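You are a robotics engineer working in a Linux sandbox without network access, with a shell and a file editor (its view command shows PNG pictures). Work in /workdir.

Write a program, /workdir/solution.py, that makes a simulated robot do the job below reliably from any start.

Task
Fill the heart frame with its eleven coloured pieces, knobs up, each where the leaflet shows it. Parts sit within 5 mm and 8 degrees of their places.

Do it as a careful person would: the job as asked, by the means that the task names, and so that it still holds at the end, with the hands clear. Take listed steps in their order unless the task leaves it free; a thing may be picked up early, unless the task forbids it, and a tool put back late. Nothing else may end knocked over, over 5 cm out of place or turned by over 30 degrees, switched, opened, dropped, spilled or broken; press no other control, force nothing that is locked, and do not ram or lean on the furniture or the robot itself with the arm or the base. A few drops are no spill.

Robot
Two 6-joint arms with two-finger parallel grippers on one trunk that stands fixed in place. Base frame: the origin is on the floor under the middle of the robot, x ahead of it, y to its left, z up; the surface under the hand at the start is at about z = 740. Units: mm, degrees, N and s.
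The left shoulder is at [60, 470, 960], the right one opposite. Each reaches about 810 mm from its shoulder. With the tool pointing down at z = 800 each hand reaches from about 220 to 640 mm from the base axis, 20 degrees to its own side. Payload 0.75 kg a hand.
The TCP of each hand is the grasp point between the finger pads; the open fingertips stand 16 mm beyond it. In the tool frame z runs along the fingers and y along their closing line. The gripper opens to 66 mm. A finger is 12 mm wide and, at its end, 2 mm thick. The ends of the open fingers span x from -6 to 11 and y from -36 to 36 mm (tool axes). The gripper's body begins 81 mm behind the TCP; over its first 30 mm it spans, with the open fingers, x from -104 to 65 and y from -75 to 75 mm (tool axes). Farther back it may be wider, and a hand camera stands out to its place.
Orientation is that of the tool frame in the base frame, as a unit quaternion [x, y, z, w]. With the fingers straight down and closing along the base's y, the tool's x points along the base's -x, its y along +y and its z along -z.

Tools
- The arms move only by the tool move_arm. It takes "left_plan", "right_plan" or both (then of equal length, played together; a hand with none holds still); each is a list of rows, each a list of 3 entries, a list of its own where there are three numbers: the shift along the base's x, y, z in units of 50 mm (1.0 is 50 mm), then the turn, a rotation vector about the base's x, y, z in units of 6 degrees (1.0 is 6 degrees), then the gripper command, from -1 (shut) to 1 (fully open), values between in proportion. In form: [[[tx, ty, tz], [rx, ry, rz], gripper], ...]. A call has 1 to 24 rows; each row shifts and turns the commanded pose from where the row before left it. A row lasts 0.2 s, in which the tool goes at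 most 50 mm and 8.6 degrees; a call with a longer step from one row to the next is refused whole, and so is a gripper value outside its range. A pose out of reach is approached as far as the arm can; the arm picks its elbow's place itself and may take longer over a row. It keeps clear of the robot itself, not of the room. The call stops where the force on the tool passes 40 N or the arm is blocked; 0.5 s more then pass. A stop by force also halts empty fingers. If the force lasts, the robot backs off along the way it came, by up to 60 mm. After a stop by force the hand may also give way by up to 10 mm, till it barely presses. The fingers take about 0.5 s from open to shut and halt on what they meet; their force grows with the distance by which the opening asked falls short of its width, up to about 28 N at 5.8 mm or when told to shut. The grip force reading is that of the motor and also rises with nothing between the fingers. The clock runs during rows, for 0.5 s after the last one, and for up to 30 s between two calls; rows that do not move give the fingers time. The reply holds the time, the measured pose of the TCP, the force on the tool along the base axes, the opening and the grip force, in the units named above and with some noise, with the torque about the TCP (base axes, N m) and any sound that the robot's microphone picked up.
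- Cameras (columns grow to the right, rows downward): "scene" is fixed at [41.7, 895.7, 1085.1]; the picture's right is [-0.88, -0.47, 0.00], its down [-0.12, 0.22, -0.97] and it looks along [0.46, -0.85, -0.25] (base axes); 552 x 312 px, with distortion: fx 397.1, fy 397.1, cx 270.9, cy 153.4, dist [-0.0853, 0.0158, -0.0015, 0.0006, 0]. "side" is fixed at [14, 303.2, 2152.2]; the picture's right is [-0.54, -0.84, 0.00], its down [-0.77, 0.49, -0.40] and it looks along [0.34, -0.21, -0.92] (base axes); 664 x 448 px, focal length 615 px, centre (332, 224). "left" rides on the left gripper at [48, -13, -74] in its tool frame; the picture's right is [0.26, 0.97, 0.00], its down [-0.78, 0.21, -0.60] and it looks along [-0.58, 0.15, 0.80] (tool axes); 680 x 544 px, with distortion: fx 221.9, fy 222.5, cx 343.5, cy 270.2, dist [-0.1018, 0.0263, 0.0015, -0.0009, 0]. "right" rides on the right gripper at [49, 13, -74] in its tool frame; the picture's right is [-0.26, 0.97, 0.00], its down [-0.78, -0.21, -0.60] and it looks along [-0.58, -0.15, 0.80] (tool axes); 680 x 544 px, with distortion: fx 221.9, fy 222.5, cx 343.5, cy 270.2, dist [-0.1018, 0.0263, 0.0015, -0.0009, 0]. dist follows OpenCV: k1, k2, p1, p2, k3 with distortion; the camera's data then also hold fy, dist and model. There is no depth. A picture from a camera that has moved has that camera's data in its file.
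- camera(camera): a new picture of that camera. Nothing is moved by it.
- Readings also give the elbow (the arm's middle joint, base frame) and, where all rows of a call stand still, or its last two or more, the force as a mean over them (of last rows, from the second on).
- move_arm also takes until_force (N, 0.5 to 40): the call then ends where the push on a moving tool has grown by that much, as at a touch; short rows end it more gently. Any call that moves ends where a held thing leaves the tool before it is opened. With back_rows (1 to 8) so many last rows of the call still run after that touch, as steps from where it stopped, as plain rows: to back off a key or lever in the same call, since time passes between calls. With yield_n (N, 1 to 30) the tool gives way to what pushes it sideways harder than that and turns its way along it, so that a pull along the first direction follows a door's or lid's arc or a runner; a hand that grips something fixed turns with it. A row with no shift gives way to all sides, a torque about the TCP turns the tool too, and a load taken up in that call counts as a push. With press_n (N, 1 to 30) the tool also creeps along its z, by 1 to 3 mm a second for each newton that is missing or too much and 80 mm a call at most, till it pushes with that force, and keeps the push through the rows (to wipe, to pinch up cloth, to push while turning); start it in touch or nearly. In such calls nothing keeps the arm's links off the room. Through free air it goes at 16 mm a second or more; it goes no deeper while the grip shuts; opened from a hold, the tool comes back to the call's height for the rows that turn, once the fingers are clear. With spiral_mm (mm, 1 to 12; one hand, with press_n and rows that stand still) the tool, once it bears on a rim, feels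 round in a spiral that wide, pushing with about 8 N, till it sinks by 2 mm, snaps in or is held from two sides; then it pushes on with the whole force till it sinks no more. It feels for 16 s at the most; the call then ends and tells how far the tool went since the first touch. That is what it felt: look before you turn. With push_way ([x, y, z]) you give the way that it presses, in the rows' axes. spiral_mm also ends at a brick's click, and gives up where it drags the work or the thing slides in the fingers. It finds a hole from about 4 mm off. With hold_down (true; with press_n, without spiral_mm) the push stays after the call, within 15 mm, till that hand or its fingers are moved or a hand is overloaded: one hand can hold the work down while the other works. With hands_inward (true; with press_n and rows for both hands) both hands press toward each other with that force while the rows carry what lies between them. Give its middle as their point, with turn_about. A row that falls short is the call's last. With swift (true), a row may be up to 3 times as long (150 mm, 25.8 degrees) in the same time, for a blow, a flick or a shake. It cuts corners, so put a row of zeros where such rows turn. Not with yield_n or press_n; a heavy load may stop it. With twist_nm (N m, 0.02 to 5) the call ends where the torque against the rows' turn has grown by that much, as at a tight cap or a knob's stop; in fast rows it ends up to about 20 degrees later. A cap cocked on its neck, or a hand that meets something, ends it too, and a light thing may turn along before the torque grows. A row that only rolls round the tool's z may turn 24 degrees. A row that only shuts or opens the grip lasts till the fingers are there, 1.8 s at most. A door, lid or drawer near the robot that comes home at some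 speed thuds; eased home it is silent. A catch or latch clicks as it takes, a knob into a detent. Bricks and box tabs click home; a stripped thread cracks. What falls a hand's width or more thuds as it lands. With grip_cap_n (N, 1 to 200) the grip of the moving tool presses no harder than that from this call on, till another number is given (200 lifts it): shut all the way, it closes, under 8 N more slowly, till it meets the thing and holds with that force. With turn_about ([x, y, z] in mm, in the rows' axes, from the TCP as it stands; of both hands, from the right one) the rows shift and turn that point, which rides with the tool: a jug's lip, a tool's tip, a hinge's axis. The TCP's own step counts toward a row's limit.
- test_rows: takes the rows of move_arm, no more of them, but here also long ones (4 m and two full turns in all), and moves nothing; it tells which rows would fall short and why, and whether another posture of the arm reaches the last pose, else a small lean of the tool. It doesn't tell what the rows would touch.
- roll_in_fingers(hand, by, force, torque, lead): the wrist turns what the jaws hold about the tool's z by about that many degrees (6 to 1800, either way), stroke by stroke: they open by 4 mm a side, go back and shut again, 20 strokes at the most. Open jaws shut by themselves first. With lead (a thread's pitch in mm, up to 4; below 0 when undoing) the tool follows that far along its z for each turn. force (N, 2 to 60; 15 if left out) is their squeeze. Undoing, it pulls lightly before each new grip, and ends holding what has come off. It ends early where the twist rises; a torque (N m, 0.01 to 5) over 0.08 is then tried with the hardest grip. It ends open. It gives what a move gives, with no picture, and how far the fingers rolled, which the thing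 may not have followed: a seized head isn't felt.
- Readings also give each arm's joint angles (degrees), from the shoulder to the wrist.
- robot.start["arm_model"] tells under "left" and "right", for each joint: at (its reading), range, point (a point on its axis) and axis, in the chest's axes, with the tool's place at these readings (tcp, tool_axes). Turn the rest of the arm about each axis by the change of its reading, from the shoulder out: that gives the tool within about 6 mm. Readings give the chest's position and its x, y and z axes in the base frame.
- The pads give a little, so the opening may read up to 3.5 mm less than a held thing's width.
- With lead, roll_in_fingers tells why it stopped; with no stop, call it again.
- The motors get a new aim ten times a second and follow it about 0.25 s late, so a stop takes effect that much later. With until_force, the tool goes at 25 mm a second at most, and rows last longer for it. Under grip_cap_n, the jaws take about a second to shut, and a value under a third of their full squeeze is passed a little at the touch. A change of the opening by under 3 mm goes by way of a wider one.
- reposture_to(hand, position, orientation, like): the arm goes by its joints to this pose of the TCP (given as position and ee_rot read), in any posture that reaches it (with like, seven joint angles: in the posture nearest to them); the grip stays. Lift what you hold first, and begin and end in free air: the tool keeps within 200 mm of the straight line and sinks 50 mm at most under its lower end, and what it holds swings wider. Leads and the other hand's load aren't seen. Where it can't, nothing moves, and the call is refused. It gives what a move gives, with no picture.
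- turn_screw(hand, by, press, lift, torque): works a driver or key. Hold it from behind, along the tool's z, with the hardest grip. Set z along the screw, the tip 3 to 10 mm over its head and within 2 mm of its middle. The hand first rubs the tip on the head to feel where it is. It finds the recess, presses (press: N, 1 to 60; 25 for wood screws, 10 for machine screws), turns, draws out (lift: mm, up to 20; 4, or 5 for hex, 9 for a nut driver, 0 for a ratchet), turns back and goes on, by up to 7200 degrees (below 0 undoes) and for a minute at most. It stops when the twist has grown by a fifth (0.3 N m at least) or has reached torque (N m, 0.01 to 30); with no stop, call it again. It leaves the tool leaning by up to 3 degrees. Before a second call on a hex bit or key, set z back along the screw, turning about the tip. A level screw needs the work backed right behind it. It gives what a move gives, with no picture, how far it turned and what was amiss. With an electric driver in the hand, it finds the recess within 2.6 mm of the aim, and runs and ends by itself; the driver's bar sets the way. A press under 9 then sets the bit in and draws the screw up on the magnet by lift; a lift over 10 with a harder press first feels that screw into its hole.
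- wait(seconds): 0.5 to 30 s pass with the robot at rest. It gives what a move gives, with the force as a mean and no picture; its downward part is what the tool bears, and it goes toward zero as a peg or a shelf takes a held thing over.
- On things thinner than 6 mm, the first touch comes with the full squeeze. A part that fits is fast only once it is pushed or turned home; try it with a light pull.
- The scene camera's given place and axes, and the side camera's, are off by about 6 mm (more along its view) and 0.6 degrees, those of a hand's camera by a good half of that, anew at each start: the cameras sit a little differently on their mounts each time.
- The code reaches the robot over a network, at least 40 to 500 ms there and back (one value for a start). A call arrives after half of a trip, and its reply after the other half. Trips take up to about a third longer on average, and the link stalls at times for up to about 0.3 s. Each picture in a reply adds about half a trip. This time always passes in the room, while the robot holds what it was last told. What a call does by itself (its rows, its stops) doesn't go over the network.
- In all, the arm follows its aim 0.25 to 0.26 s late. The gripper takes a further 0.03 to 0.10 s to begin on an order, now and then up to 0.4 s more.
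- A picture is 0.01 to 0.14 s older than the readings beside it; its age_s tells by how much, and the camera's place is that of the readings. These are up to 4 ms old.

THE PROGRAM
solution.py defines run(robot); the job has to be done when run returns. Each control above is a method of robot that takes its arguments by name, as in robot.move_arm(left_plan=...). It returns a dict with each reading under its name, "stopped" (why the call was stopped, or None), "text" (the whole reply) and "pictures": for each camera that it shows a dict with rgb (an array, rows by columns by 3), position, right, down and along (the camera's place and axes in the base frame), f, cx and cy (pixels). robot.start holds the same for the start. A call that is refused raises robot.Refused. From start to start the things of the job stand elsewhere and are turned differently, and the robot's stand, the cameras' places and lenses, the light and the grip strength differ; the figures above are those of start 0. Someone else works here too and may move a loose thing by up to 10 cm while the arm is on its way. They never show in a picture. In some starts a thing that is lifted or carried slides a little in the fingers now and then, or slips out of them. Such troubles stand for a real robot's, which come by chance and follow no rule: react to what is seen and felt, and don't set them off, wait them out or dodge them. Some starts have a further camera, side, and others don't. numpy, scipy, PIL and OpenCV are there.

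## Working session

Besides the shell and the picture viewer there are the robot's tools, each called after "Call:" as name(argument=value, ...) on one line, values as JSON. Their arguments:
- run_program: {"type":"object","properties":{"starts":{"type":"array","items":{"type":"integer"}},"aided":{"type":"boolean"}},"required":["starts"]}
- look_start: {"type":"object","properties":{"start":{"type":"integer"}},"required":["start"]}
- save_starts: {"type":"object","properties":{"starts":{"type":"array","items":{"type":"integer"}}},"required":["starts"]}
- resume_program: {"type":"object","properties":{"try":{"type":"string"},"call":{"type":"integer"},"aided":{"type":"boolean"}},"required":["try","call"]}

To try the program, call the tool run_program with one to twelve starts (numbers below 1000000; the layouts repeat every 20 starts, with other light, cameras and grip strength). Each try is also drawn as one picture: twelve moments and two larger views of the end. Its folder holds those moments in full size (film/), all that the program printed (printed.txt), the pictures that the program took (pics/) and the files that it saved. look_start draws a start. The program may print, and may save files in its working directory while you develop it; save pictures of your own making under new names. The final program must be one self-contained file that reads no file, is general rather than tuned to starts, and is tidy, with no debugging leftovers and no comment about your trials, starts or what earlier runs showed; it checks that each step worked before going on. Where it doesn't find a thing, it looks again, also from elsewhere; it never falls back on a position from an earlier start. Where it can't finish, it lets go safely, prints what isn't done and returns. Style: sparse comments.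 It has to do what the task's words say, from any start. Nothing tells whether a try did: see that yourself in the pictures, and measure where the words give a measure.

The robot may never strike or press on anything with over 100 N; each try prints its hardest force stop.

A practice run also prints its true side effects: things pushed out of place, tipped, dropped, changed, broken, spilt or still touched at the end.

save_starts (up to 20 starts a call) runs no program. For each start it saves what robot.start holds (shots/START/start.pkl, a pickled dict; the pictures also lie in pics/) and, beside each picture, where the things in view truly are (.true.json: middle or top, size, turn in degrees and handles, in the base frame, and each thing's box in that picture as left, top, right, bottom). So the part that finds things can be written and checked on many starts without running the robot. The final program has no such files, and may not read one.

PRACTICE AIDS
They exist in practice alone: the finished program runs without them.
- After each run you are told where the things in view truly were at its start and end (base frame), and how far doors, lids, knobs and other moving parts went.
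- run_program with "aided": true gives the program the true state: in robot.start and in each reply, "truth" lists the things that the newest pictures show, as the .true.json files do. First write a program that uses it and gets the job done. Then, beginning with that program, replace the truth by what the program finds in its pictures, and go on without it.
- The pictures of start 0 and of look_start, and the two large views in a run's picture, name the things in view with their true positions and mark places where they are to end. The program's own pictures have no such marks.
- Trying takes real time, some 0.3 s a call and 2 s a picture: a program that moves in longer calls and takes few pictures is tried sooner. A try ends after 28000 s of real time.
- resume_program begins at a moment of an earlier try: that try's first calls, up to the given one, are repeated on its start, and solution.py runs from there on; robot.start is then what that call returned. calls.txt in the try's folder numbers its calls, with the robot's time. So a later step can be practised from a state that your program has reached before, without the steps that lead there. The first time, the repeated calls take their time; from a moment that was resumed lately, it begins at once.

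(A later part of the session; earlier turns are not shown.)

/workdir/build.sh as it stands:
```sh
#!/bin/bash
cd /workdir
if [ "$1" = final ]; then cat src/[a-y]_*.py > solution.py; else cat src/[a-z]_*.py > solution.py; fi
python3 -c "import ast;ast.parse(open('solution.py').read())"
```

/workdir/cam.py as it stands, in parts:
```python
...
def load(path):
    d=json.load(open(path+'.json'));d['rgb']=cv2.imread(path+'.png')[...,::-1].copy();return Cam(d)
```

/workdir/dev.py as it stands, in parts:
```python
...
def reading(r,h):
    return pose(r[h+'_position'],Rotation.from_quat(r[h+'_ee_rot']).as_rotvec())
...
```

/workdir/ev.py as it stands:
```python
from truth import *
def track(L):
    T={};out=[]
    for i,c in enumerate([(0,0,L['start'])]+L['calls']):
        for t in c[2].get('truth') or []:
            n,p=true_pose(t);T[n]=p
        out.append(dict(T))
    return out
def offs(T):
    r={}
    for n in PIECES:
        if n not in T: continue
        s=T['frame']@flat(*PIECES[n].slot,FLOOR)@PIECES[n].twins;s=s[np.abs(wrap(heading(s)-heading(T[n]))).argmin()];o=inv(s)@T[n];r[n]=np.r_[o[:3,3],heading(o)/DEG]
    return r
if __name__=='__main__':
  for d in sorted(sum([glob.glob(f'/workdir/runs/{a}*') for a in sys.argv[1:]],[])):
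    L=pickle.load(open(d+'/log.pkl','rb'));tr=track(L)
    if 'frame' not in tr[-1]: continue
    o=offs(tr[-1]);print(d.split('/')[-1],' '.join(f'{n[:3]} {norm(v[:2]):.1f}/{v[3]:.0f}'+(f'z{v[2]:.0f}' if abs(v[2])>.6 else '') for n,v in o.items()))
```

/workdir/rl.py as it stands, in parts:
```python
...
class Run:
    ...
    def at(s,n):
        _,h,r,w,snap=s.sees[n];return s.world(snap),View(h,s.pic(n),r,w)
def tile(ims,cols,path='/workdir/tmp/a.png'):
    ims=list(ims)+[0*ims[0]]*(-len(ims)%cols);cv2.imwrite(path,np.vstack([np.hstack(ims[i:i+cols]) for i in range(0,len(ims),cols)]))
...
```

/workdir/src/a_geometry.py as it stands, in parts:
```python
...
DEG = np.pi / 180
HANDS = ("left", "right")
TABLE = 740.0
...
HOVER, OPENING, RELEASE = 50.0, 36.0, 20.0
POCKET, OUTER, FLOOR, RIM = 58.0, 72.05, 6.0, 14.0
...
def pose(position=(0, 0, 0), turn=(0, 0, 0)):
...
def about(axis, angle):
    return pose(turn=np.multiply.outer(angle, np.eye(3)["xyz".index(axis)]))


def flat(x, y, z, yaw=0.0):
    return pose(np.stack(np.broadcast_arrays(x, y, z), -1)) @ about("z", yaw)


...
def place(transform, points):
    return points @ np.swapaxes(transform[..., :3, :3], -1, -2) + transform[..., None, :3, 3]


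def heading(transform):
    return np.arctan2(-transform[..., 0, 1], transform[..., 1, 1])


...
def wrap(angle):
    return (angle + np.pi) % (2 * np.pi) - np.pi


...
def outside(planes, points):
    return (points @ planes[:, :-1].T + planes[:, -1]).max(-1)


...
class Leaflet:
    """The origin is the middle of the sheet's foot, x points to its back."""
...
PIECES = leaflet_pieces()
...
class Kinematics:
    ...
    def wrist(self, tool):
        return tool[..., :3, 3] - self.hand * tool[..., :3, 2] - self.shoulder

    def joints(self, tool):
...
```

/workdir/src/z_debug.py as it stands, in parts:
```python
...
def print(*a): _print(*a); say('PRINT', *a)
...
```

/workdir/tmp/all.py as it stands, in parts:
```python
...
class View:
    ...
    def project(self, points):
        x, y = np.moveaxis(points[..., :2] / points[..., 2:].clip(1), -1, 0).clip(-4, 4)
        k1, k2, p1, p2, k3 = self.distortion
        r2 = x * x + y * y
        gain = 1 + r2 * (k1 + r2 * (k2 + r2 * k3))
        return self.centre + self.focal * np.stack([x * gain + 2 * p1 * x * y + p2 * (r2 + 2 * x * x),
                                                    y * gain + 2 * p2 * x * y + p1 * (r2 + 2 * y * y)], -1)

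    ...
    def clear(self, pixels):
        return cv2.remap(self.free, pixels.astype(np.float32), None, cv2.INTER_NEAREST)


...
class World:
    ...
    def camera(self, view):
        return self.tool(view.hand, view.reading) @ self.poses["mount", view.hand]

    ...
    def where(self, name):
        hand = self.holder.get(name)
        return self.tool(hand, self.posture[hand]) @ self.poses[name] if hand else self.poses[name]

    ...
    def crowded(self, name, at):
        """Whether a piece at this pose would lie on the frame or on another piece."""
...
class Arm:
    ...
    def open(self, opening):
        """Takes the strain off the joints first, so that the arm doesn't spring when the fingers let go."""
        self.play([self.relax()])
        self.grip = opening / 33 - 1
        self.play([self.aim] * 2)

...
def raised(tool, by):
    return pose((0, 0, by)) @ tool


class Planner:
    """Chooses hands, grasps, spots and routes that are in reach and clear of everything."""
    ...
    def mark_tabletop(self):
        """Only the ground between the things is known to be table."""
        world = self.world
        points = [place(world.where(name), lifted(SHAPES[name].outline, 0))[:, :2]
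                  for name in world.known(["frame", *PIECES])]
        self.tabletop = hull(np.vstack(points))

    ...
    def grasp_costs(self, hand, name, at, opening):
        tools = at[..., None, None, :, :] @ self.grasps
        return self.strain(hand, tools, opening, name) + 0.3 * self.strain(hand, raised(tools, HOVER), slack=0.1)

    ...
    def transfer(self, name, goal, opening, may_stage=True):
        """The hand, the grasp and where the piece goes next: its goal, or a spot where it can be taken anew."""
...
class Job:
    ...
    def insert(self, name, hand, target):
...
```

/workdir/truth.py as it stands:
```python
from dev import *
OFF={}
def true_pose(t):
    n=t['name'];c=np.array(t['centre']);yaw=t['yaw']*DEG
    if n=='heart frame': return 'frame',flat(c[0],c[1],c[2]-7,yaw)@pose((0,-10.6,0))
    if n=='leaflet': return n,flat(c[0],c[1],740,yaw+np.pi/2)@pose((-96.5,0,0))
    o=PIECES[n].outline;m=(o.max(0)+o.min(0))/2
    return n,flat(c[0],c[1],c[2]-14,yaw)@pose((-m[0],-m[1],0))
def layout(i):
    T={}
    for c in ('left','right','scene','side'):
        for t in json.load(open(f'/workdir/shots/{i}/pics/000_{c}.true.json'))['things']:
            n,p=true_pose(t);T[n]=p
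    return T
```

```bash
cd /workdir && export OMP_NUM_THREADS=1 && cat > tmp/moves.py <<'E'
import sys;sys.path.insert(0,'/workdir')
from rl import *
from ev import track
for d in sorted(glob.glob('runs/00[89]_*')+glob.glob('runs/01[04]_*')):
    L=pickle.load(open(d+'/log.pkl','rb'));tr=track(L);first={};done=set()
    for i,T in enumerate(tr):
        w=[L['calls'][i-1][2].get(h+'_width',66) for h in HANDS] if i else [66]
        for n,p in T.items():
            if n not in first: first[n]=p
            elif n not in done and norm((p-first[n])[:3,3])>8:
                done.add(n)
                if abs(p[2,3]-740)<1 and norm((p-first[n])[:2,3])>15: print(d[5:],i,n,first[n][:2,3].round(),'->',p[:2,3].round(),round(norm((p-first[n])[:2,3])),round(wrap(heading(p)-heading(first[n]))/DEG))
E
python3 tmp/moves.py
cat > t12.py <<'E'
# planner against displaced pieces
from rl import *
from multiprocessing import Pool
def one(d):
    R=Run(d);W,_=R.at(min(R.sees));P=Planner(W);P.mark_tabletop();rng=np.random.default_rng(1);out=[];N=0
    for n in PIECES:
        home=W.poses[n];goal=W.poses['frame']@flat(*PIECES[n].slot,FLOOR)
        for k in range(3):
            for _ in range(20):
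                a=rng.uniform(0,7);at=pose(rng.uniform(70,100)*np.array([np.cos(a),np.sin(a),0]))@home@about('z',rng.uniform(-.5,.5))
                if not W.crowded(n,at) and outside(Leaflet.solid@inv(W.poses['leaflet']),place(at,PIECES[n].marks[:,:3])).min()>5 and at[0,3]>270: break
            else: continue
            W.poses[n]=at;N+=1
            for k in range(3):
                try: h,g,t,f=P.transfer(n,goal,OPENING)
                except Setback:
                    out.append((d,n,k,at[:2,3].round(),'take',[float(P.grasp_costs(h,n,at,OPENING).min().round(1)) for h in HANDS],'leaflet gap',round(outside(Leaflet.solid@inv(W.poses['leaflet']),at[None,:3,3])[0])));break
                W.poses[n]=t
                if f:break
            else: out.append((d,n,'loops',at[:2,3].round()))
        W.poses[n]=goal
    return N,out
if __name__=='__main__':
    tot=0
    for N,o in Pool(2).imap(one,[f'014.{i}' for i in range(100,112)]+[f'010.{i}' for i in range(32,40)]):
        tot+=N
        for x in o: print(*x)
    print(tot)
E
timeout 560 python3 t12.py
```

```text
008_start23 49 green triangle [587. 153.] -> [625. 198.] 59 7
009_start25 19 red square [ 541. -307.] -> [ 499. -348.] 59 -5
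010_start35 166 blue rhomboid [540. 353.] -> [511. 416.] 69 2
010_start36 136 blue rhomboid [393. 260.] -> [411. 196.] 66 -4
014_start101 262 black quadrant [433. 289.] -> [383. 337.] 69 -14
014.100 red square 0 [ 741. -279.] take [inf, inf] leaflet gap 57
014.101 orange quadrant 0 [770. 385.] take [inf, inf] leaflet gap 101
014.103 orange quadrant 0 [766. 238.] take [inf, inf] leaflet gap 123
014.103 orange quadrant 0 [754. 295.] take [inf, inf] leaflet gap 180
014.103 orange quadrant 0 [775. 217.] take [inf, inf] leaflet gap 102
014.109 orange quadrant 0 [763. 265.] take [inf, inf] leaflet gap 75
014.109 orange quadrant 0 [742. 279.] take [inf, inf] leaflet gap 89
014.111 orange quadrant 0 [731. 210.] take [inf, inf] leaflet gap 77
014.111 orange quadrant 0 [740. 188.] take [inf, inf] leaflet gap 54
010.35 green triangle 0 [732. 239.] take [inf, inf] leaflet gap 121
010.36 orange quadrant 0 [710. 158.] take [inf, inf] leaflet gap 86
010.36 orange quadrant 0 [778. 236.] take [inf, inf] leaflet gap 164
010.38 orange quadrant 0 [736. 199.] take [inf, inf] leaflet gap 141
010.38 orange quadrant 0 [742. 216.] take [inf, inf] leaflet gap 159
010.38 orange quadrant 0 [738. 155.] take [inf, inf] leaflet gap 98
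660
```

```bash
cd /workdir && export OMP_NUM_THREADS=1 && cat > tmp/far.py <<'E'
import sys;sys.path.insert(0,'/workdir')
from rl import *
cases=[('014.100',741,-279),('014.101',770,385),('014.103',766,238),('014.103',754,295),('014.103',775,217),('014.109',763,265),('014.109',742,279),('014.111',731,210),('014.111',740,188),('010.35',732,239),('010.36',710,158),('010.36',778,236),('010.38',736,199),('010.38',742,216),('010.38',738,155)]
Planner.LEANS=np.arange(-30,56,5)*DEG
last=None
for d,x,y in cases:
    if d!=last: R=Run(d);W,_=R.at(min(R.sees));P=Planner(W);last=d
    h='left' if y>0 else 'right';arm=W.kinematics[h];tools=pose((x,y,TABLE))@P.grasps;o=[]
    for up in (0,):
        T=raised(tools,up);j=arm.joints(T)/DEG;body=place(T,P.BODY);clear=body[...,2].min(-1)-TABLE;lf=outside(Leaflet.solid@inv(W.poses['leaflet']),body).min(-1);spare=arm.upper+arm.fore-norm(arm.wrist(T),axis=-1);sp2=arm.upper+arm.fore-norm(arm.wrist(raised(T,50)),axis=-1)
        for k,l in enumerate(P.LEANS/DEG):
            if l in (-30,35,40,45) or round(l) in (-30,35,40,45):
                i=np.where(lf[:,k]>10,spare[:,k],-999).argmax();o.append(f'{l:.0f}: spare {spare[i,k]:.0f}/{sp2[i,k]:.0f} sh {j[i,k,1]:.0f} clr {clear[i,k]:.0f} lf {lf[i,k]:.0f}')
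    print(d,x,y,' | '.join(o))
print(R.L['start']['arm_model']['left']['range'],R.L['start']['arm_model']['left']['at'],arm.joints(reading(R.L['start'],'left'))/DEG, arm.upper,arm.fore,arm.hand)
E
python3 tmp/far.py
```

```text
014.100 741 -279 -30: spare 4/4 sh 85 clr 46 lf 14 | 35: spare 11/11 sh 81 clr 41 lf 16 | 40: spare 29/30 sh 76 clr 33 lf 13 | 45: spare 42/44 sh 74 clr 25 lf 17
014.101 770 385 -30: spare -3/-4 sh 91 clr 46 lf 26 | 35: spare 8/8 sh 83 clr 41 lf 26 | 40: spare 22/23 sh 78 clr 33 lf 26 | 45: spare 34/36 sh 76 clr 25 lf 27
014.103 766 238 -30: spare -31/-32 sh 91 clr 46 lf 49 | 35: spare -20/-20 sh 92 clr 41 lf 41 | 40: spare -6/-5 sh 93 clr 33 lf 45 | 45: spare 6/8 sh 86 clr 25 lf 48
014.103 754 295 -30: spare -4/-5 sh 91 clr 46 lf 104 | 35: spare 7/7 sh 84 clr 41 lf 101 | 40: spare 21/22 sh 79 clr 33 lf 102 | 45: spare 33/35 sh 76 clr 25 lf 104
014.103 775 217 -30: spare -46/-47 sh 91 clr 46 lf 28 | 35: spare -35/-35 sh 92 clr 41 lf 20 | 40: spare -21/-21 sh 93 clr 33 lf 24 | 45: spare -9/-7 sh 94 clr 25 lf 28
014.109 763 265 -30: spare -31/-31 sh 91 clr 46 lf 13 | 35: spare -64/-64 sh 92 clr 41 lf 18 | 40: spare -39/-38 sh 93 clr 33 lf 19 | 45: spare 2/4 sh 90 clr 25 lf 11
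014.109 742 279 -30: spare 3/3 sh 86 clr 46 lf 17 | 35: spare 9/9 sh 82 clr 41 lf 14 | 40: spare 28/29 sh 76 clr 33 lf 11 | 45: spare 41/43 sh 74 clr 25 lf 16
014.111 731 210 -30: spare -14/-15 sh 91 clr 46 lf 17 | 35: spare -27/-27 sh 92 clr 41 lf 13 | 40: spare -2/-2 sh 93 clr 33 lf 14 | 45: spare 20/22 sh 80 clr 25 lf 15
014.111 740 188 -30: spare -49/-50 sh 91 clr 46 lf 14 | 35: spare -57/-57 sh 92 clr 41 lf 13 | 40: spare -32/-31 sh 93 clr 33 lf 12 | 45: spare -23/-21 sh 94 clr 25 lf 17
010.35 732 239 -30: spare 2/1 sh 88 clr 46 lf 73 | 35: spare 12/12 sh 81 clr 41 lf 62 | 40: spare 26/27 sh 77 clr 33 lf 74 | 45: spare 39/41 sh 74 clr 25 lf 79
010.36 710 158 -30: spare -9/-10 sh 91 clr 46 lf 33 | 35: spare 2/2 sh 88 clr 41 lf 25 | 40: spare 16/17 sh 81 clr 33 lf 35 | 45: spare 28/30 sh 77 clr 25 lf 44
010.36 778 236 -30: spare -43/-44 sh 91 clr 46 lf 90 | 35: spare -32/-32 sh 92 clr 41 lf 81 | 40: spare -18/-17 sh 93 clr 33 lf 85 | 45: spare -5/-4 sh 94 clr 25 lf 89
010.38 736 199 -30: spare -16/-17 sh 91 clr 46 lf 66 | 35: spare -5/-5 sh 92 clr 41 lf 61 | 40: spare 9/10 sh 84 clr 33 lf 63 | 45: spare 21/23 sh 80 clr 25 lf 66
010.38 742 216 -30: spare -16/-16 sh 91 clr 46 lf 84 | 35: spare -5/-5 sh 92 clr 41 lf 78 | 40: spare 9/10 sh 83 clr 33 lf 81 | 45: spare 22/24 sh 79 clr 25 lf 83
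010.38 738 155 -30: spare -36/-36 sh 91 clr 46 lf 36 | 35: spare -25/-25 sh 92 clr 41 lf 25 | 40: spare -11/-10 sh 93 clr 33 lf 37 | 45: spare 2/3 sh 90 clr 25 lf 44
[[-175.0, 175.0], [-104.0, 70.0], [0.0, 0.0], [2.0, 178.0], [-175.0, 175.0], [-105.0, 126.0], [-175.0, 175.0]] [62.1, 26.94, 0.0, 52.38, 0.11, 101.62, 61.83] [-62.14  38.18  41.1   -0.03 101.65 -61.92] 305.8493256490849 300.0795227935422 199.72636280671617
```

```bash
cd /workdir && ./build.sh && cp -r src tmp/src_015
```

```text
(no output)
```

Call:
run_program(starts=[107,112,113,114,115,116,117,118,119], aided=true)

```text
start 107: the program ran to its end; ended at 737 s after 428 calls; force stops 0; side effects: none; picture: runs/015_start107/film.png
truly, at the start (base frame, mm): heart frame middle [445.0, 45.0, 747.0], turned -92.0 degrees; red square middle [498.0, -302.0, 754.0], turned 72.0 degrees; yellow triangle middle [373.0, 241.0, 754.0], turned -6.0 degrees; blue rhomboid middle [529.0, 472.0, 754.0], turned -10.0 degrees; white triangle middle [602.0, -251.0, 754.0], turned -106.0 degrees; green triangle middle [571.0, 258.0, 754.0], turned -64.0 degrees; purple triangle middle [404.0, -175.0, 754.0], turned 102.0 degrees; orange quadrant middle [679.0, 334.0, 754.0], turned 157.0 degrees; teal wedge middle [377.0, 418.0, 754.0], turned -75.0 degrees; pink wedge middle [525.0, -138.0, 754.0], turned 64.0 degrees; black quadrant middle [478.0, 226.0, 754.0], turned 0.0 degrees; brown quadrant middle [373.0, -311.0, 754.0], turned 62.0 degrees
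truly, at the end (base frame, mm): heart frame middle [445.0, 45.0, 747.0], turned -92.0 degrees; red square middle [393.0, 47.0, 760.0], turned 88.0 degrees; yellow triangle middle [412.0, 6.0, 760.0], turned -93.0 degrees; blue rhomboid middle [454.0, 27.0, 760.0], turned -93.0 degrees; white triangle middle [495.0, 45.0, 760.0], turned -92.0 degrees; green triangle middle [415.0, 86.0, 760.0], turned -93.0 degrees; purple triangle middle [456.0, 87.0, 760.0], turned -93.0 degrees; orange quadrant middle [472.0, -25.0, 760.0], turned -91.0 degrees; teal wedge middle [503.0, -19.0, 760.0], turned -92.0 degrees; pink wedge middle [503.0, 21.0, 760.0], turned -92.0 degrees; black quadrant middle [506.0, 84.0, 760.0], turned -92.0 degrees; brown quadrant middle [478.0, 115.0, 760.0], turned -91.0 degrees
All eleven pieces are in place.

start 112: the program ran to its end; ended at 647 s after 421 calls; force stops 0; side effects: none; picture: runs/015_start112/film.png
truly, at the start (base frame, mm): heart frame middle [411.0, -106.0, 747.0], turned -91.0 degrees; red square middle [569.0, -347.0, 754.0], turned -95.0 degrees; yellow triangle middle [337.0, 125.0, 754.0], turned -108.0 degrees; blue rhomboid middle [462.0, 258.0, 754.0], turned -64.0 degrees; white triangle middle [552.0, -448.0, 754.0], turned -32.0 degrees; green triangle middle [527.0, 103.0, 754.0], turned -113.0 degrees; purple triangle middle [305.0, -493.0, 754.0], turned 48.0 degrees; orange quadrant middle [588.0, 320.0, 754.0], turned -95.0 degrees; teal wedge middle [328.0, 220.0, 754.0], turned 21.0 degrees; pink wedge middle [470.0, -305.0, 754.0], turned 51.0 degrees; black quadrant middle [430.0, 100.0, 754.0], turned -116.0 degrees; brown quadrant middle [342.0, -339.0, 754.0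], turned 0.0 degrees
truly, at the end (base frame, mm): heart frame middle [411.0, -106.0, 747.0], turned -91.0 degrees; red square middle [359.0, -104.0, 760.0], turned -91.0 degrees; yellow triangle middle [379.0, -145.0, 760.0], turned -91.0 degrees; blue rhomboid middle [419.0, -126.0, 760.0], turned -91.0 degrees; white triangle middle [460.0, -108.0, 760.0], turned -91.0 degrees; green triangle middle [380.0, -64.0, 760.0], turned -91.0 degrees; purple triangle middle [420.0, -65.0, 760.0], turned -91.0 degrees; orange quadrant middle [439.0, -177.0, 760.0], turned -91.0 degrees; teal wedge middle [469.0, -169.0, 760.0], turned -91.0 degrees; pink wedge middle [471.0, -128.0, 760.0], turned -91.0 degrees; black quadrant middle [471.0, -65.0, 760.0], turned -91.0 degrees; brown quadrant middle [441.0, -37.0, 760.0], turned -91.0 degrees
All eleven pieces are in place.

start 113: the program ran to its end; ended at 3922 s after 1444 calls; force stops 0; side effects: none; picture: runs/015_start113/film.png
truly, at the start (base frame, mm): heart frame middle [439.0, -84.0, 747.0], turned -80.0 degrees; red square middle [658.0, -363.0, 754.0], turned 87.0 degrees; yellow triangle middle [340.0, 136.0, 754.0], turned -2.0 degrees; blue rhomboid middle [551.0, 330.0, 754.0], turned -90.0 degrees; white triangle middle [425.0, -432.0, 754.0], turned -174.0 degrees; green triangle middle [575.0, 152.0, 754.0], turned -129.0 degrees; purple triangle middle [448.0, -316.0, 754.0], turned 85.0 degrees; orange quadrant middle [407.0, 313.0, 754.0], turned 158.0 degrees; teal wedge middle [302.0, 233.0, 754.0], turned 65.0 degrees; pink wedge middle [543.0, -295.0, 754.0], turned -45.0 degrees; black quadrant middle [459.0, 145.0, 754.0], turned 61.0 degrees; brown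 quadrant middle [335.0, -300.0, 754.0], turned 8.0 degrees; leaflet middle [749.0, -46.0, 873.0], turned -91.0 degrees
truly, at the end (base frame, mm): heart frame middle [439.0, -84.0, 747.0], turned -80.0 degrees; red square middle [388.0, -92.0, 760.0], turned 100.0 degrees; yellow triangle middle [414.0, -129.0, 760.0], turned -81.0 degrees; blue rhomboid middle [451.0, -101.0, 760.0], turned -81.0 degrees; white triangle middle [490.0, -76.0, 760.0], turned -81.0 degrees; green triangle middle [480.0, 95.0, 749.0], turned 171.0 degrees; purple triangle middle [442.0, -40.0, 760.0], turned -82.0 degrees; orange quadrant middle [479.0, -148.0, 760.0], turned -81.0 degrees; teal wedge middle [508.0, -136.0, 760.0], turned -81.0 degrees; pink wedge middle [502.0, -94.0, 760.0], turned -80.0 degrees; black quadrant middle [492.0, -33.0, 760.0], turned -81.0 degrees; brown quadrant middle [459.0, -9.0, 760.0], turned -82.0 degrees
   !! 60 stopped in row 12 (left hand): the held thing left the tool; the commanded pose is now the measured one
green triangle: the left arm was stopped (stopped in row 12 (left hand): the held thing left the tool; the commanded pose is now the measured one)
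green triangle: the green triangle wasn't found
green triangle: the green triangle wasn't found
green triangle: the green triangle wasn't found
green triangle: the green triangle wasn't found
green triangle: the green triangle wasn't found
green triangle: the green triangle wasn't found
green triangle: the green triangle wasn't found
   !! 448 stopped in row 10 (left hand): the held thing left the tool; the commanded pose is now the measured one
blue rhomboid: the left arm was stopped (stopped in row 10 (left hand): the held thing left the tool; the commanded pose is now the measured one)
green triangle: the green triangle wasn't found
green triangle: the green triangle wasn't found
green triangle: the green triangle wasn't found
green triangle: the green triangle wasn't found
green triangle: the green triangle wasn't found
green triangle: the green triangle wasn't found
green triangle: the green triangle wasn't found
green triangle: it isn't where it was
green triangle: the green triangle wasn't found
green triangle: the green triangle wasn't found
green triangle: the green triangle wasn't found
green triangle: the green triangle wasn't found
green triangle: the green triangle wasn't found
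green triangle: the green triangle wasn't found
green triangle: the green triangle wasn't found
green triangle: the green triangle wasn't found
Not in place: green triangle

start 114: the program ran to its end; ended at 630 s after 423 calls; force stops 0; side effects: none; picture: runs/015_start114/film.png
truly, at the start (base frame, mm): heart frame middle [328.0, -86.0, 747.0], turned -88.0 degrees; red square middle [520.0, -507.0, 754.0], turned 40.0 degrees; yellow triangle middle [286.0, 124.0, 754.0], turned 12.0 degrees; blue rhomboid middle [399.0, 244.0, 754.0], turned -108.0 degrees; white triangle middle [265.0, -504.0, 754.0], turned -14.0 degrees; green triangle middle [507.0, 112.0, 754.0], turned -101.0 degrees; purple triangle middle [469.0, -376.0, 754.0], turned 76.0 degrees; orange quadrant middle [629.0, 233.0, 754.0], turned -162.0 degrees; teal wedge middle [333.0, 361.0, 754.0], turned 56.0 degrees; pink wedge middle [417.0, -266.0, 754.0], turned -131.0 degrees; black quadrant middle [292.0, 228.0, 754.0], turned -50.0 degrees; brown quadrant middle [279.0, -356.0, 754.0], turned -87.0 degrees; leaflet middle [660.0, -174.0, 873.0], turned -88.0 degrees
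truly, at the end (base frame, mm): heart frame middle [328.0, -86.0, 747.0], turned -88.0 degrees; red square middle [276.0, -88.0, 760.0], turned 92.0 degrees; yellow triangle middle [298.0, -127.0, 760.0], turned -88.0 degrees; blue rhomboid middle [338.0, -106.0, 760.0], turned -88.0 degrees; white triangle middle [378.0, -84.0, 760.0], turned -88.0 degrees; green triangle middle [295.0, -47.0, 760.0], turned -88.0 degrees; purple triangle middle [335.0, -45.0, 760.0], turned -88.0 degrees; orange quadrant middle [360.0, -155.0, 760.0], turned -88.0 degrees; teal wedge middle [390.0, -146.0, 760.0], turned -88.0 degrees; pink wedge middle [389.0, -104.0, 760.0], turned -88.0 degrees; black quadrant middle [386.0, -44.0, 760.0], turned -88.0 degrees; brown quadrant middle [354.0, -16.0, 760.0], turned -88.0 degrees
blue rhomboid: it isn't where it was
blue rhomboid: it isn't where it was
All eleven pieces are in place.

start 115: the program ran to its end; ended at 765 s after 492 calls; force stops 0; side effects: none; picture: runs/015_start115/film.png
truly, at the start (base frame, mm): heart frame middle [408.0, -85.0, 747.0], turned 170.0 degrees; red square middle [488.0, -300.0, 754.0], turned 102.0 degrees; yellow triangle middle [339.0, 307.0, 754.0], turned 162.0 degrees; blue rhomboid middle [540.0, 353.0, 754.0], turned -26.0 degrees; white triangle middle [330.0, -445.0, 754.0], turned 22.0 degrees; green triangle middle [647.0, 212.0, 754.0], turned 66.0 degrees; purple triangle middle [465.0, -422.0, 754.0], turned 126.0 degrees; orange quadrant middle [452.0, 245.0, 754.0], turned 130.0 degrees; teal wedge middle [371.0, 96.0, 754.0], turned 99.0 degrees; pink wedge middle [303.0, -341.0, 754.0], turned -140.0 degrees; black quadrant middle [469.0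, 141.0, 754.0], turned -10.0 degrees; brown quadrant middle [510.0, -537.0, 754.0], turned -68.0 degrees
truly, at the end (base frame, mm): heart frame middle [408.0, -84.0, 747.0], turned 170.0 degrees; red square middle [418.0, -33.0, 760.0], turned 80.0 degrees; yellow triangle middle [374.0, -45.0, 760.0], turned 170.0 degrees; blue rhomboid middle [388.0, -89.0, 760.0], turned -10.0 degrees; white triangle middle [401.0, -132.0, 760.0], turned 170.0 degrees; green triangle middle [454.0, -60.0, 760.0], turned 169.0 degrees; purple triangle middle [447.0, -100.0, 760.0], turned 169.0 degrees; orange quadrant middle [334.0, -102.0, 760.0], turned 169.0 degrees; teal wedge middle [336.0, -132.0, 760.0], turned 169.0 degrees; pink wedge middle [378.0, -137.0, 760.0], turned 170.0 degrees; black quadrant middle [440.0, -151.0, 760.0], turned 171.0 degrees; brown quadrant middle [473.0, -126.0, 760.0], turned 172.0 degrees
All eleven pieces are in place.

start 116: the program ran to its end; ended at 620 s after 423 calls; force stops 0; side effects: none; picture: runs/015_start116/film.png
truly, at the start (base frame, mm): heart frame middle [439.0, -74.0, 747.0], turned -89.0 degrees; red square middle [504.0, -413.0, 754.0], turned 45.0 degrees; yellow triangle middle [362.0, 109.0, 754.0], turned -10.0 degrees; blue rhomboid middle [393.0, 260.0, 754.0], turned 91.0 degrees; white triangle middle [337.0, -537.0, 754.0], turned -108.0 degrees; green triangle middle [490.0, 224.0, 754.0], turned 145.0 degrees; purple triangle middle [316.0, -410.0, 754.0], turned 159.0 degrees; orange quadrant middle [699.0, 241.0, 754.0], turned -119.0 degrees; teal wedge middle [302.0, 192.0, 754.0], turned -83.0 degrees; pink wedge middle [553.0, -305.0, 754.0], turned 21.0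 degrees; black quadrant middle [454.0, 121.0, 754.0], turned -98.0 degrees; brown quadrant middle [372.0, -266.0, 754.0], turned -2.0 degrees; leaflet middle [732.0, -137.0, 873.0], turned -91.0 degrees
truly, at the end (base frame, mm): heart frame middle [439.0, -74.0, 747.0], turned -89.0 degrees; red square middle [386.0, -74.0, 760.0], turned 1.0 degrees; yellow triangle middle [407.0, -114.0, 760.0], turned -90.0 degrees; blue rhomboid middle [447.0, -93.0, 760.0], turned 90.0 degrees; white triangle middle [489.0, -75.0, 760.0], turned -89.0 degrees; green triangle middle [407.0, -34.0, 760.0], turned -90.0 degrees; purple triangle middle [447.0, -32.0, 760.0], turned -90.0 degrees; orange quadrant middle [469.0, -144.0, 760.0], turned -90.0 degrees; teal wedge middle [498.0, -136.0, 760.0], turned -90.0 degrees; pink wedge middle [499.0, -93.0, 760.0], turned -89.0 degrees; black quadrant middle [499.0, -32.0, 760.0], turned -89.0 degrees; brown quadrant middle [468.0, -4.0, 760.0], turned -89.0 degrees
yellow triangle: it isn't where it was
All eleven pieces are in place.

start 117: the program ran to its end; ended at 494 s after 341 calls; force stops 0; side effects: none; picture: runs/015_start117/film.png
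truly, at the start (base frame, mm): heart frame middle [404.0, 6.0, 747.0], turned -90.0 degrees; red square middle [553.0, -398.0, 754.0], turned 47.0 degrees; yellow triangle middle [319.0, 211.0, 754.0], turned -178.0 degrees; blue rhomboid middle [634.0, 347.0, 754.0], turned 69.0 degrees; white triangle middle [340.0, -305.0, 754.0], turned 28.0 degrees; green triangle middle [501.0, 187.0, 754.0], turned 82.0 degrees; purple triangle middle [531.0, -289.0, 754.0], turned 175.0 degrees; orange quadrant middle [474.0, 331.0, 754.0], turned -62.0 degrees; teal wedge middle [311.0, 423.0, 754.0], turned -26.0 degrees; pink wedge middle [355.0, -175.0, 754.0], turned 67.0 degrees; black quadrant middle [419.0, 224.0, 754.0], turned -108.0 degrees; brown quadrant middle [476.0, -201.0, 754.0], turned 3.0 degrees; leaflet middle [717.0, 7.0, 873.0], turned -97.0 degrees
truly, at the end (base frame, mm): heart frame middle [404.0, 6.0, 747.0], turned -90.0 degrees; red square middle [351.0, 6.0, 760.0], turned 90.0 degrees; yellow triangle middle [372.0, -35.0, 760.0], turned -90.0 degrees; blue rhomboid middle [412.0, -14.0, 760.0], turned 90.0 degrees; white triangle middle [452.0, 5.0, 760.0], turned -90.0 degrees; green triangle middle [372.0, 46.0, 760.0], turned -90.0 degrees; purple triangle middle [412.0, 46.0, 760.0], turned -90.0 degrees; orange quadrant middle [434.0, -65.0, 760.0], turned -90.0 degrees; teal wedge middle [463.0, -57.0, 760.0], turned -91.0 degrees; pink wedge middle [463.0, -15.0, 760.0], turned -91.0 degrees; black quadrant middle [463.0, 45.0, 760.0], turned -90.0 degrees; brown quadrant middle [434.0, 75.0, 760.0], turned -90.0 degrees
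All eleven pieces are in place.

start 118: the program ran to its end; ended at 547 s after 380 calls; force stops 0; side effects: none; picture: runs/015_start118/film.png
truly, at the start (base frame, mm): heart frame middle [389.0, -86.0, 747.0], turned -86.0 degrees; red square middle [433.0, -516.0, 754.0], turned 18.0 degrees; yellow triangle middle [303.0, 299.0, 754.0], turned -27.0 degrees; blue rhomboid middle [428.0, 233.0, 754.0], turned -37.0 degrees; white triangle middle [567.0, -361.0, 754.0], turned 15.0 degrees; green triangle middle [506.0, 123.0, 754.0], turned -176.0 degrees; purple triangle middle [469.0, -355.0, 754.0], turned 112.0 degrees; orange quadrant middle [660.0, 198.0, 754.0], turned 123.0 degrees; teal wedge middle [371.0, 125.0, 754.0], turned 15.0 degrees; pink wedge middle [581.0, -136.0, 754.0], turned 14.0 degrees; black quadrant middle [299.0, 106.0, 754.0], turned -90.0 degrees; brown quadrant middle [314.0, -286.0, 754.0], turned -18.0 degrees; leaflet middle [756.0, -156.0, 873.0], turned -98.0 degrees
truly, at the end (base frame, mm): heart frame middle [389.0, -86.0, 747.0], turned -86.0 degrees; red square middle [337.0, -90.0, 760.0], turned 4.0 degrees; yellow triangle middle [361.0, -130.0, 760.0], turned -86.0 degrees; blue rhomboid middle [400.0, -105.0, 760.0], turned -85.0 degrees; white triangle middle [440.0, -84.0, 760.0], turned -86.0 degrees; green triangle middle [355.0, -48.0, 760.0], turned -86.0 degrees; purple triangle middle [395.0, -45.0, 760.0], turned -86.0 degrees; orange quadrant middle [423.0, -155.0, 760.0], turned -86.0 degrees; teal wedge middle [452.0, -145.0, 760.0], turned -87.0 degrees; pink wedge middle [451.0, -104.0, 760.0], turned -86.0 degrees; black quadrant middle [445.0, -42.0, 760.0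], turned -86.0 degrees; brown quadrant middle [413.0, -15.0, 760.0], turned -86.0 degrees
orange quadrant: it isn't where it was
orange quadrant: it isn't where it was
All eleven pieces are in place.

start 119: the program ran to its end; ended at 633 s after 437 calls; force stops 0; side effects: none; picture: runs/015_start119/film.png
truly, at the start (base frame, mm): heart frame middle [466.0, -30.0, 747.0], turned -92.0 degrees; red square middle [459.0, -431.0, 754.0], turned -95.0 degrees; yellow triangle middle [312.0, 202.0, 754.0], turned 0.0 degrees; blue rhomboid middle [429.0, 352.0, 754.0], turned -90.0 degrees; white triangle middle [331.0, -426.0, 754.0], turned -86.0 degrees; green triangle middle [563.0, 158.0, 754.0], turned -63.0 degrees; purple triangle middle [486.0, -297.0, 754.0], turned 93.0 degrees; orange quadrant middle [561.0, 362.0, 754.0], turned 38.0 degrees; teal wedge middle [303.0, 313.0, 754.0], turned -60.0 degrees; pink wedge middle [566.0, -252.0, 754.0], turned 139.0 degrees; black quadrant middle [426.0, 167.0, 754.0], turned -119.0 degrees; brown quadrant middle [324.0, -242.0, 754.0], turned -41.0 degrees; leaflet middle [734.0, -84.0, 873.0], turned -85.0 degrees
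truly, at the end (base frame, mm): heart frame middle [466.0, -30.0, 747.0], turned -92.0 degrees; red square middle [413.0, -28.0, 760.0], turned -92.0 degrees; yellow triangle middle [432.0, -70.0, 760.0], turned -92.0 degrees; blue rhomboid middle [473.0, -51.0, 760.0], turned -92.0 degrees; white triangle middle [515.0, -32.0, 760.0], turned -93.0 degrees; green triangle middle [436.0, 11.0, 760.0], turned -93.0 degrees; purple triangle middle [476.0, 12.0, 760.0], turned -92.0 degrees; orange quadrant middle [493.0, -101.0, 760.0], turned -93.0 degrees; teal wedge middle [523.0, -94.0, 760.0], turned -93.0 degrees; pink wedge middle [525.0, -52.0, 760.0], turned -91.0 degrees; black quadrant middle [527.0, 9.0, 760.0], turned -92.0 degrees; brown quadrant middle [498.0, 39.0, 760.0], turned -91.0 degrees
All eleven pieces are in place.
```

```bash
cd /workdir && export OMP_NUM_THREADS=1 && python3 ev.py 015 | cut -c1-150; sed -n '24,40p' runs/015_start113/debug.txt | cut -c1-170; cat > tmp/tip.py <<'E'
import sys;sys.path.insert(0,'/workdir')
from rl import *
R=Run('015.113');L=R.L
for n in range(56,70):
    c=L['calls'][n-1];t=[t for t in c[2].get('truth') or [] if t['name']=='green triangle']
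    print(n,c[0],c[2].get('left_position'),c[2].get('left_width'),len(c[1].get('left_plan',[])),t and {k:v for k,v in t[0].items() if k in('centre','yaw','tilt','size')})
ims=[]
for n in [n for n in R.sees if n>60][:3]:
    W,v=R.at(n);c=v.project(place(inv(W.camera(v)),np.array([(480,95,749.)])))[0].astype(int)
    im=np.pad((v.rgb*150).clip(0,255).astype(np.uint8)[...,::-1],((200,200),(200,200),(0,0)))[c[1]+120:c[1]+280,c[0]+110:c[0]+290]
    ims.append(cv2.resize(im,None,fx=3,fy=3,interpolation=cv2.INTER_CUBIC))
tile(ims,3)
E
python3 tmp/tip.py
```

```text
015_start107 red 0.5/-0 gre 1.3/-1 yel 1.0/-1 pur 1.5/-1 blu 2.8/-1 whi 1.9/0 bro 1.0/1 ora 1.4/1 bla 0.1/0 tea 0.7/0 pin 1.6/0
015_start112 red 1.2/-0 gre 0.8/-0 yel 1.5/-0 pur 1.5/-0 blu 1.7/-0 whi 2.1/-0 bro 1.7/-0 ora 1.2/-0 bla 1.1/-0 tea 0.9/-0 pin 0.7/-0
015_start113 red 1.0/-0 gre 153.6/-109z-11 yel 1.7/-1 pur 2.2/-2 blu 2.0/-1 whi 1.2/-1 bro 2.5/-2 ora 2.2/-1 bla 1.5/-1 tea 2.0/-1 pin 0.6/0
015_start114 red 0.5/-0 gre 1.1/-0 yel 1.2/-0 pur 1.4/-0 blu 0.6/-0 whi 0.8/-0 bro 2.3/-0 ora 0.8/-0 bla 1.1/-0 tea 0.7/-0 pin 0.8/-0
015_start115 red 1.1/0 gre 0.6/-1 yel 1.7/-0 pur 0.9/-1 blu 2.3/0 whi 2.7/-0 bro 1.3/2 ora 0.4/-1 bla 2.4/1 tea 1.3/-1 pin 2.4/-0
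015_start116 red 1.7/0 gre 0.6/-1 yel 2.2/-1 pur 1.4/-1 blu 2.6/-1 whi 2.1/0 bro 0.7/0 ora 1.8/-1 bla 1.2/0 tea 2.4/-1 pin 0.6/0
015_start117 red 1.4/-0 gre 1.4/-0 yel 1.0/-0 pur 2.1/-0 blu 2.0/-0 whi 3.0/-0 bro 1.2/-0 ora 1.0/-0 bla 2.1/-0 tea 1.8/-1 pin 1.0/-1
015_start118 red 0.7/0 gre 0.8/0 yel 0.9/0 pur 1.1/0 blu 0.8/1 whi 1.6/0 bro 1.8/0 ora 1.7/0 bla 1.2/0 tea 2.1/-1 pin 1.9/0
015_start119 red 1.4/0 gre 1.3/-1 yel 1.6/0 pur 1.8/0 blu 2.2/0 whi 1.8/-1 bro 0.9/1 ora 1.1/-1 bla 0.1/0 tea 0.8/-1 pin 0.8/1
[43 94s]   lower 1 OK [0.8 0.3 0.7 0.  0.1] [-2.9, -3.8, 2.0]
[48 100s]   see r fra80 red90 bro86 lea86 whi79
[48 100s] DONE red square [-0.2  0.7  0.  -0.2  0. ]
[48 100s] PLAN green triangle left lean 20 final from [ 581.1  144.6  740.  -129.6    0. ]
[51 110s]   see l gre85 bla91 fra76 lea81
[53 112s]   see l gre84 bla90 lea79
[53 112s]   align 0 [-0.9 -0.1 -1.4 -0.3  0.3  0.2] -> [-0.9 -0.1 -1.4 -0.3  0.3  0.2]
[54 114s]   align 0 [ 0.4 -0.   1.5 -0.2 -0.1 -0.1] -> [ 0.4 -0.   1.5 -0.2 -0.1 -0.1]
[59 121s]   see l gre84 bla91 fra58 lea78 red91 | gre off [-168.3  196.9   37.2  -48.8    1.7] held [ 9.3  0.1 27.9]
[60 124s] PRINT    !! 60 stopped in row 12 (left hand): the held thing left the tool; the commanded pose is now the measured one
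[60 124s] PRINT green triangle: the left arm was stopped (stopped in row 12 (left hand): the held thing left the tool; the commanded pose is now the measured one)
[66 139s]   see r fra89 red73 bla90 lea92 pur88 pin83 blu85 whi85
[66 139s] find green triangle 66 NOT FOUND
[69 150s]   see l fra94 bla87 yel88 red91 lea94 ora88 blu88
[69 150s] find green triangle 69 NOT FOUND
[72 160s]   see r fra93 red86 lea93 pur85 bro83 whi84
[72 160s] find green triangle 72 NOT FOUND
56 move_arm [579.4, 147.8, 767.7] 10.6 2 {'centre': [575.0, 152.0, 754.0], 'size': [80.0, 40.0, 28.0], 'yaw': -129.0, 'tilt': 0}
57 move_arm [576.5, 149.6, 770.3] 10.6 4 {'centre': [572.0, 154.0, 757.0], 'size': [80.0, 40.0, 28.0], 'yaw': -130.0, 'tilt': 1}
58 move_arm [575.3, 150.6, 810.2] 10.6 5 {'centre': [570.0, 155.0, 797.0], 'size': [80.0, 40.0, 28.0], 'yaw': -130.0, 'tilt': 2}
59 camera None None 0 {'centre': [570.0, 155.0, 797.0], 'size': [80.0, 40.0, 28.0], 'yaw': -130.0, 'tilt': 2}
60 move_arm [437.8, -10.6, 805.7] 0.0 12 {'centre': [480.0, 97.0, 749.0], 'size': [80.0, 40.0, 28.0], 'yaw': 167.0, 'tilt': 126}
61 move_arm [438.6, -9.1, 806.5] 0.0 2 {'centre': [480.0, 97.0, 749.0], 'size': [80.0, 40.0, 28.0], 'yaw': 167.0, 'tilt': 126}
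62 move_arm [438.1, -8.6, 806.7] 0.0 1 {'centre': [480.0, 97.0, 749.0], 'size': [80.0, 40.0, 28.0], 'yaw': 167.0, 'tilt': 126}
63 move_arm [438.3, -8.7, 807.5] 19.9 2 {'centre': [480.0, 97.0, 749.0], 'size': [80.0, 40.0, 28.0], 'yaw': 167.0, 'tilt': 126}
64 move_arm [330.2, 467.4, 992.9] 19.9 21 {'centre': [480.0, 97.0, 749.0], 'size': [80.0, 40.0, 28.0], 'yaw': 167.0, 'tilt': 126}
65 move_arm [330.1, 467.5, 994.7] 19.9 0 {'centre': [480.0, 97.0, 749.0], 'size': [80.0, 40.0, 28.0], 'yaw': 167.0, 'tilt': 126}
66 camera None None 0 {'centre': [480.0, 97.0, 749.0], 'size': [80.0, 40.0, 28.0], 'yaw': 167.0, 'tilt': 126}
67 move_arm [330.6, 467.6, 995.9] 19.9 0 {'centre': [480.0, 97.0, 749.0], 'size': [80.0, 40.0, 28.0], 'yaw': 167.0, 'tilt': 126}
68 move_arm [454.0, 92.1, 933.3] 65.8 17 {'centre': [480.0, 97.0, 749.0], 'size': [80.0, 40.0, 28.0], 'yaw': 167.0, 'tilt': 126}
69 camera None None 0 {'centre': [480.0, 97.0, 749.0], 'size': [80.0, 40.0, 28.0], 'yaw': 167.0, 'tilt': 126}
```

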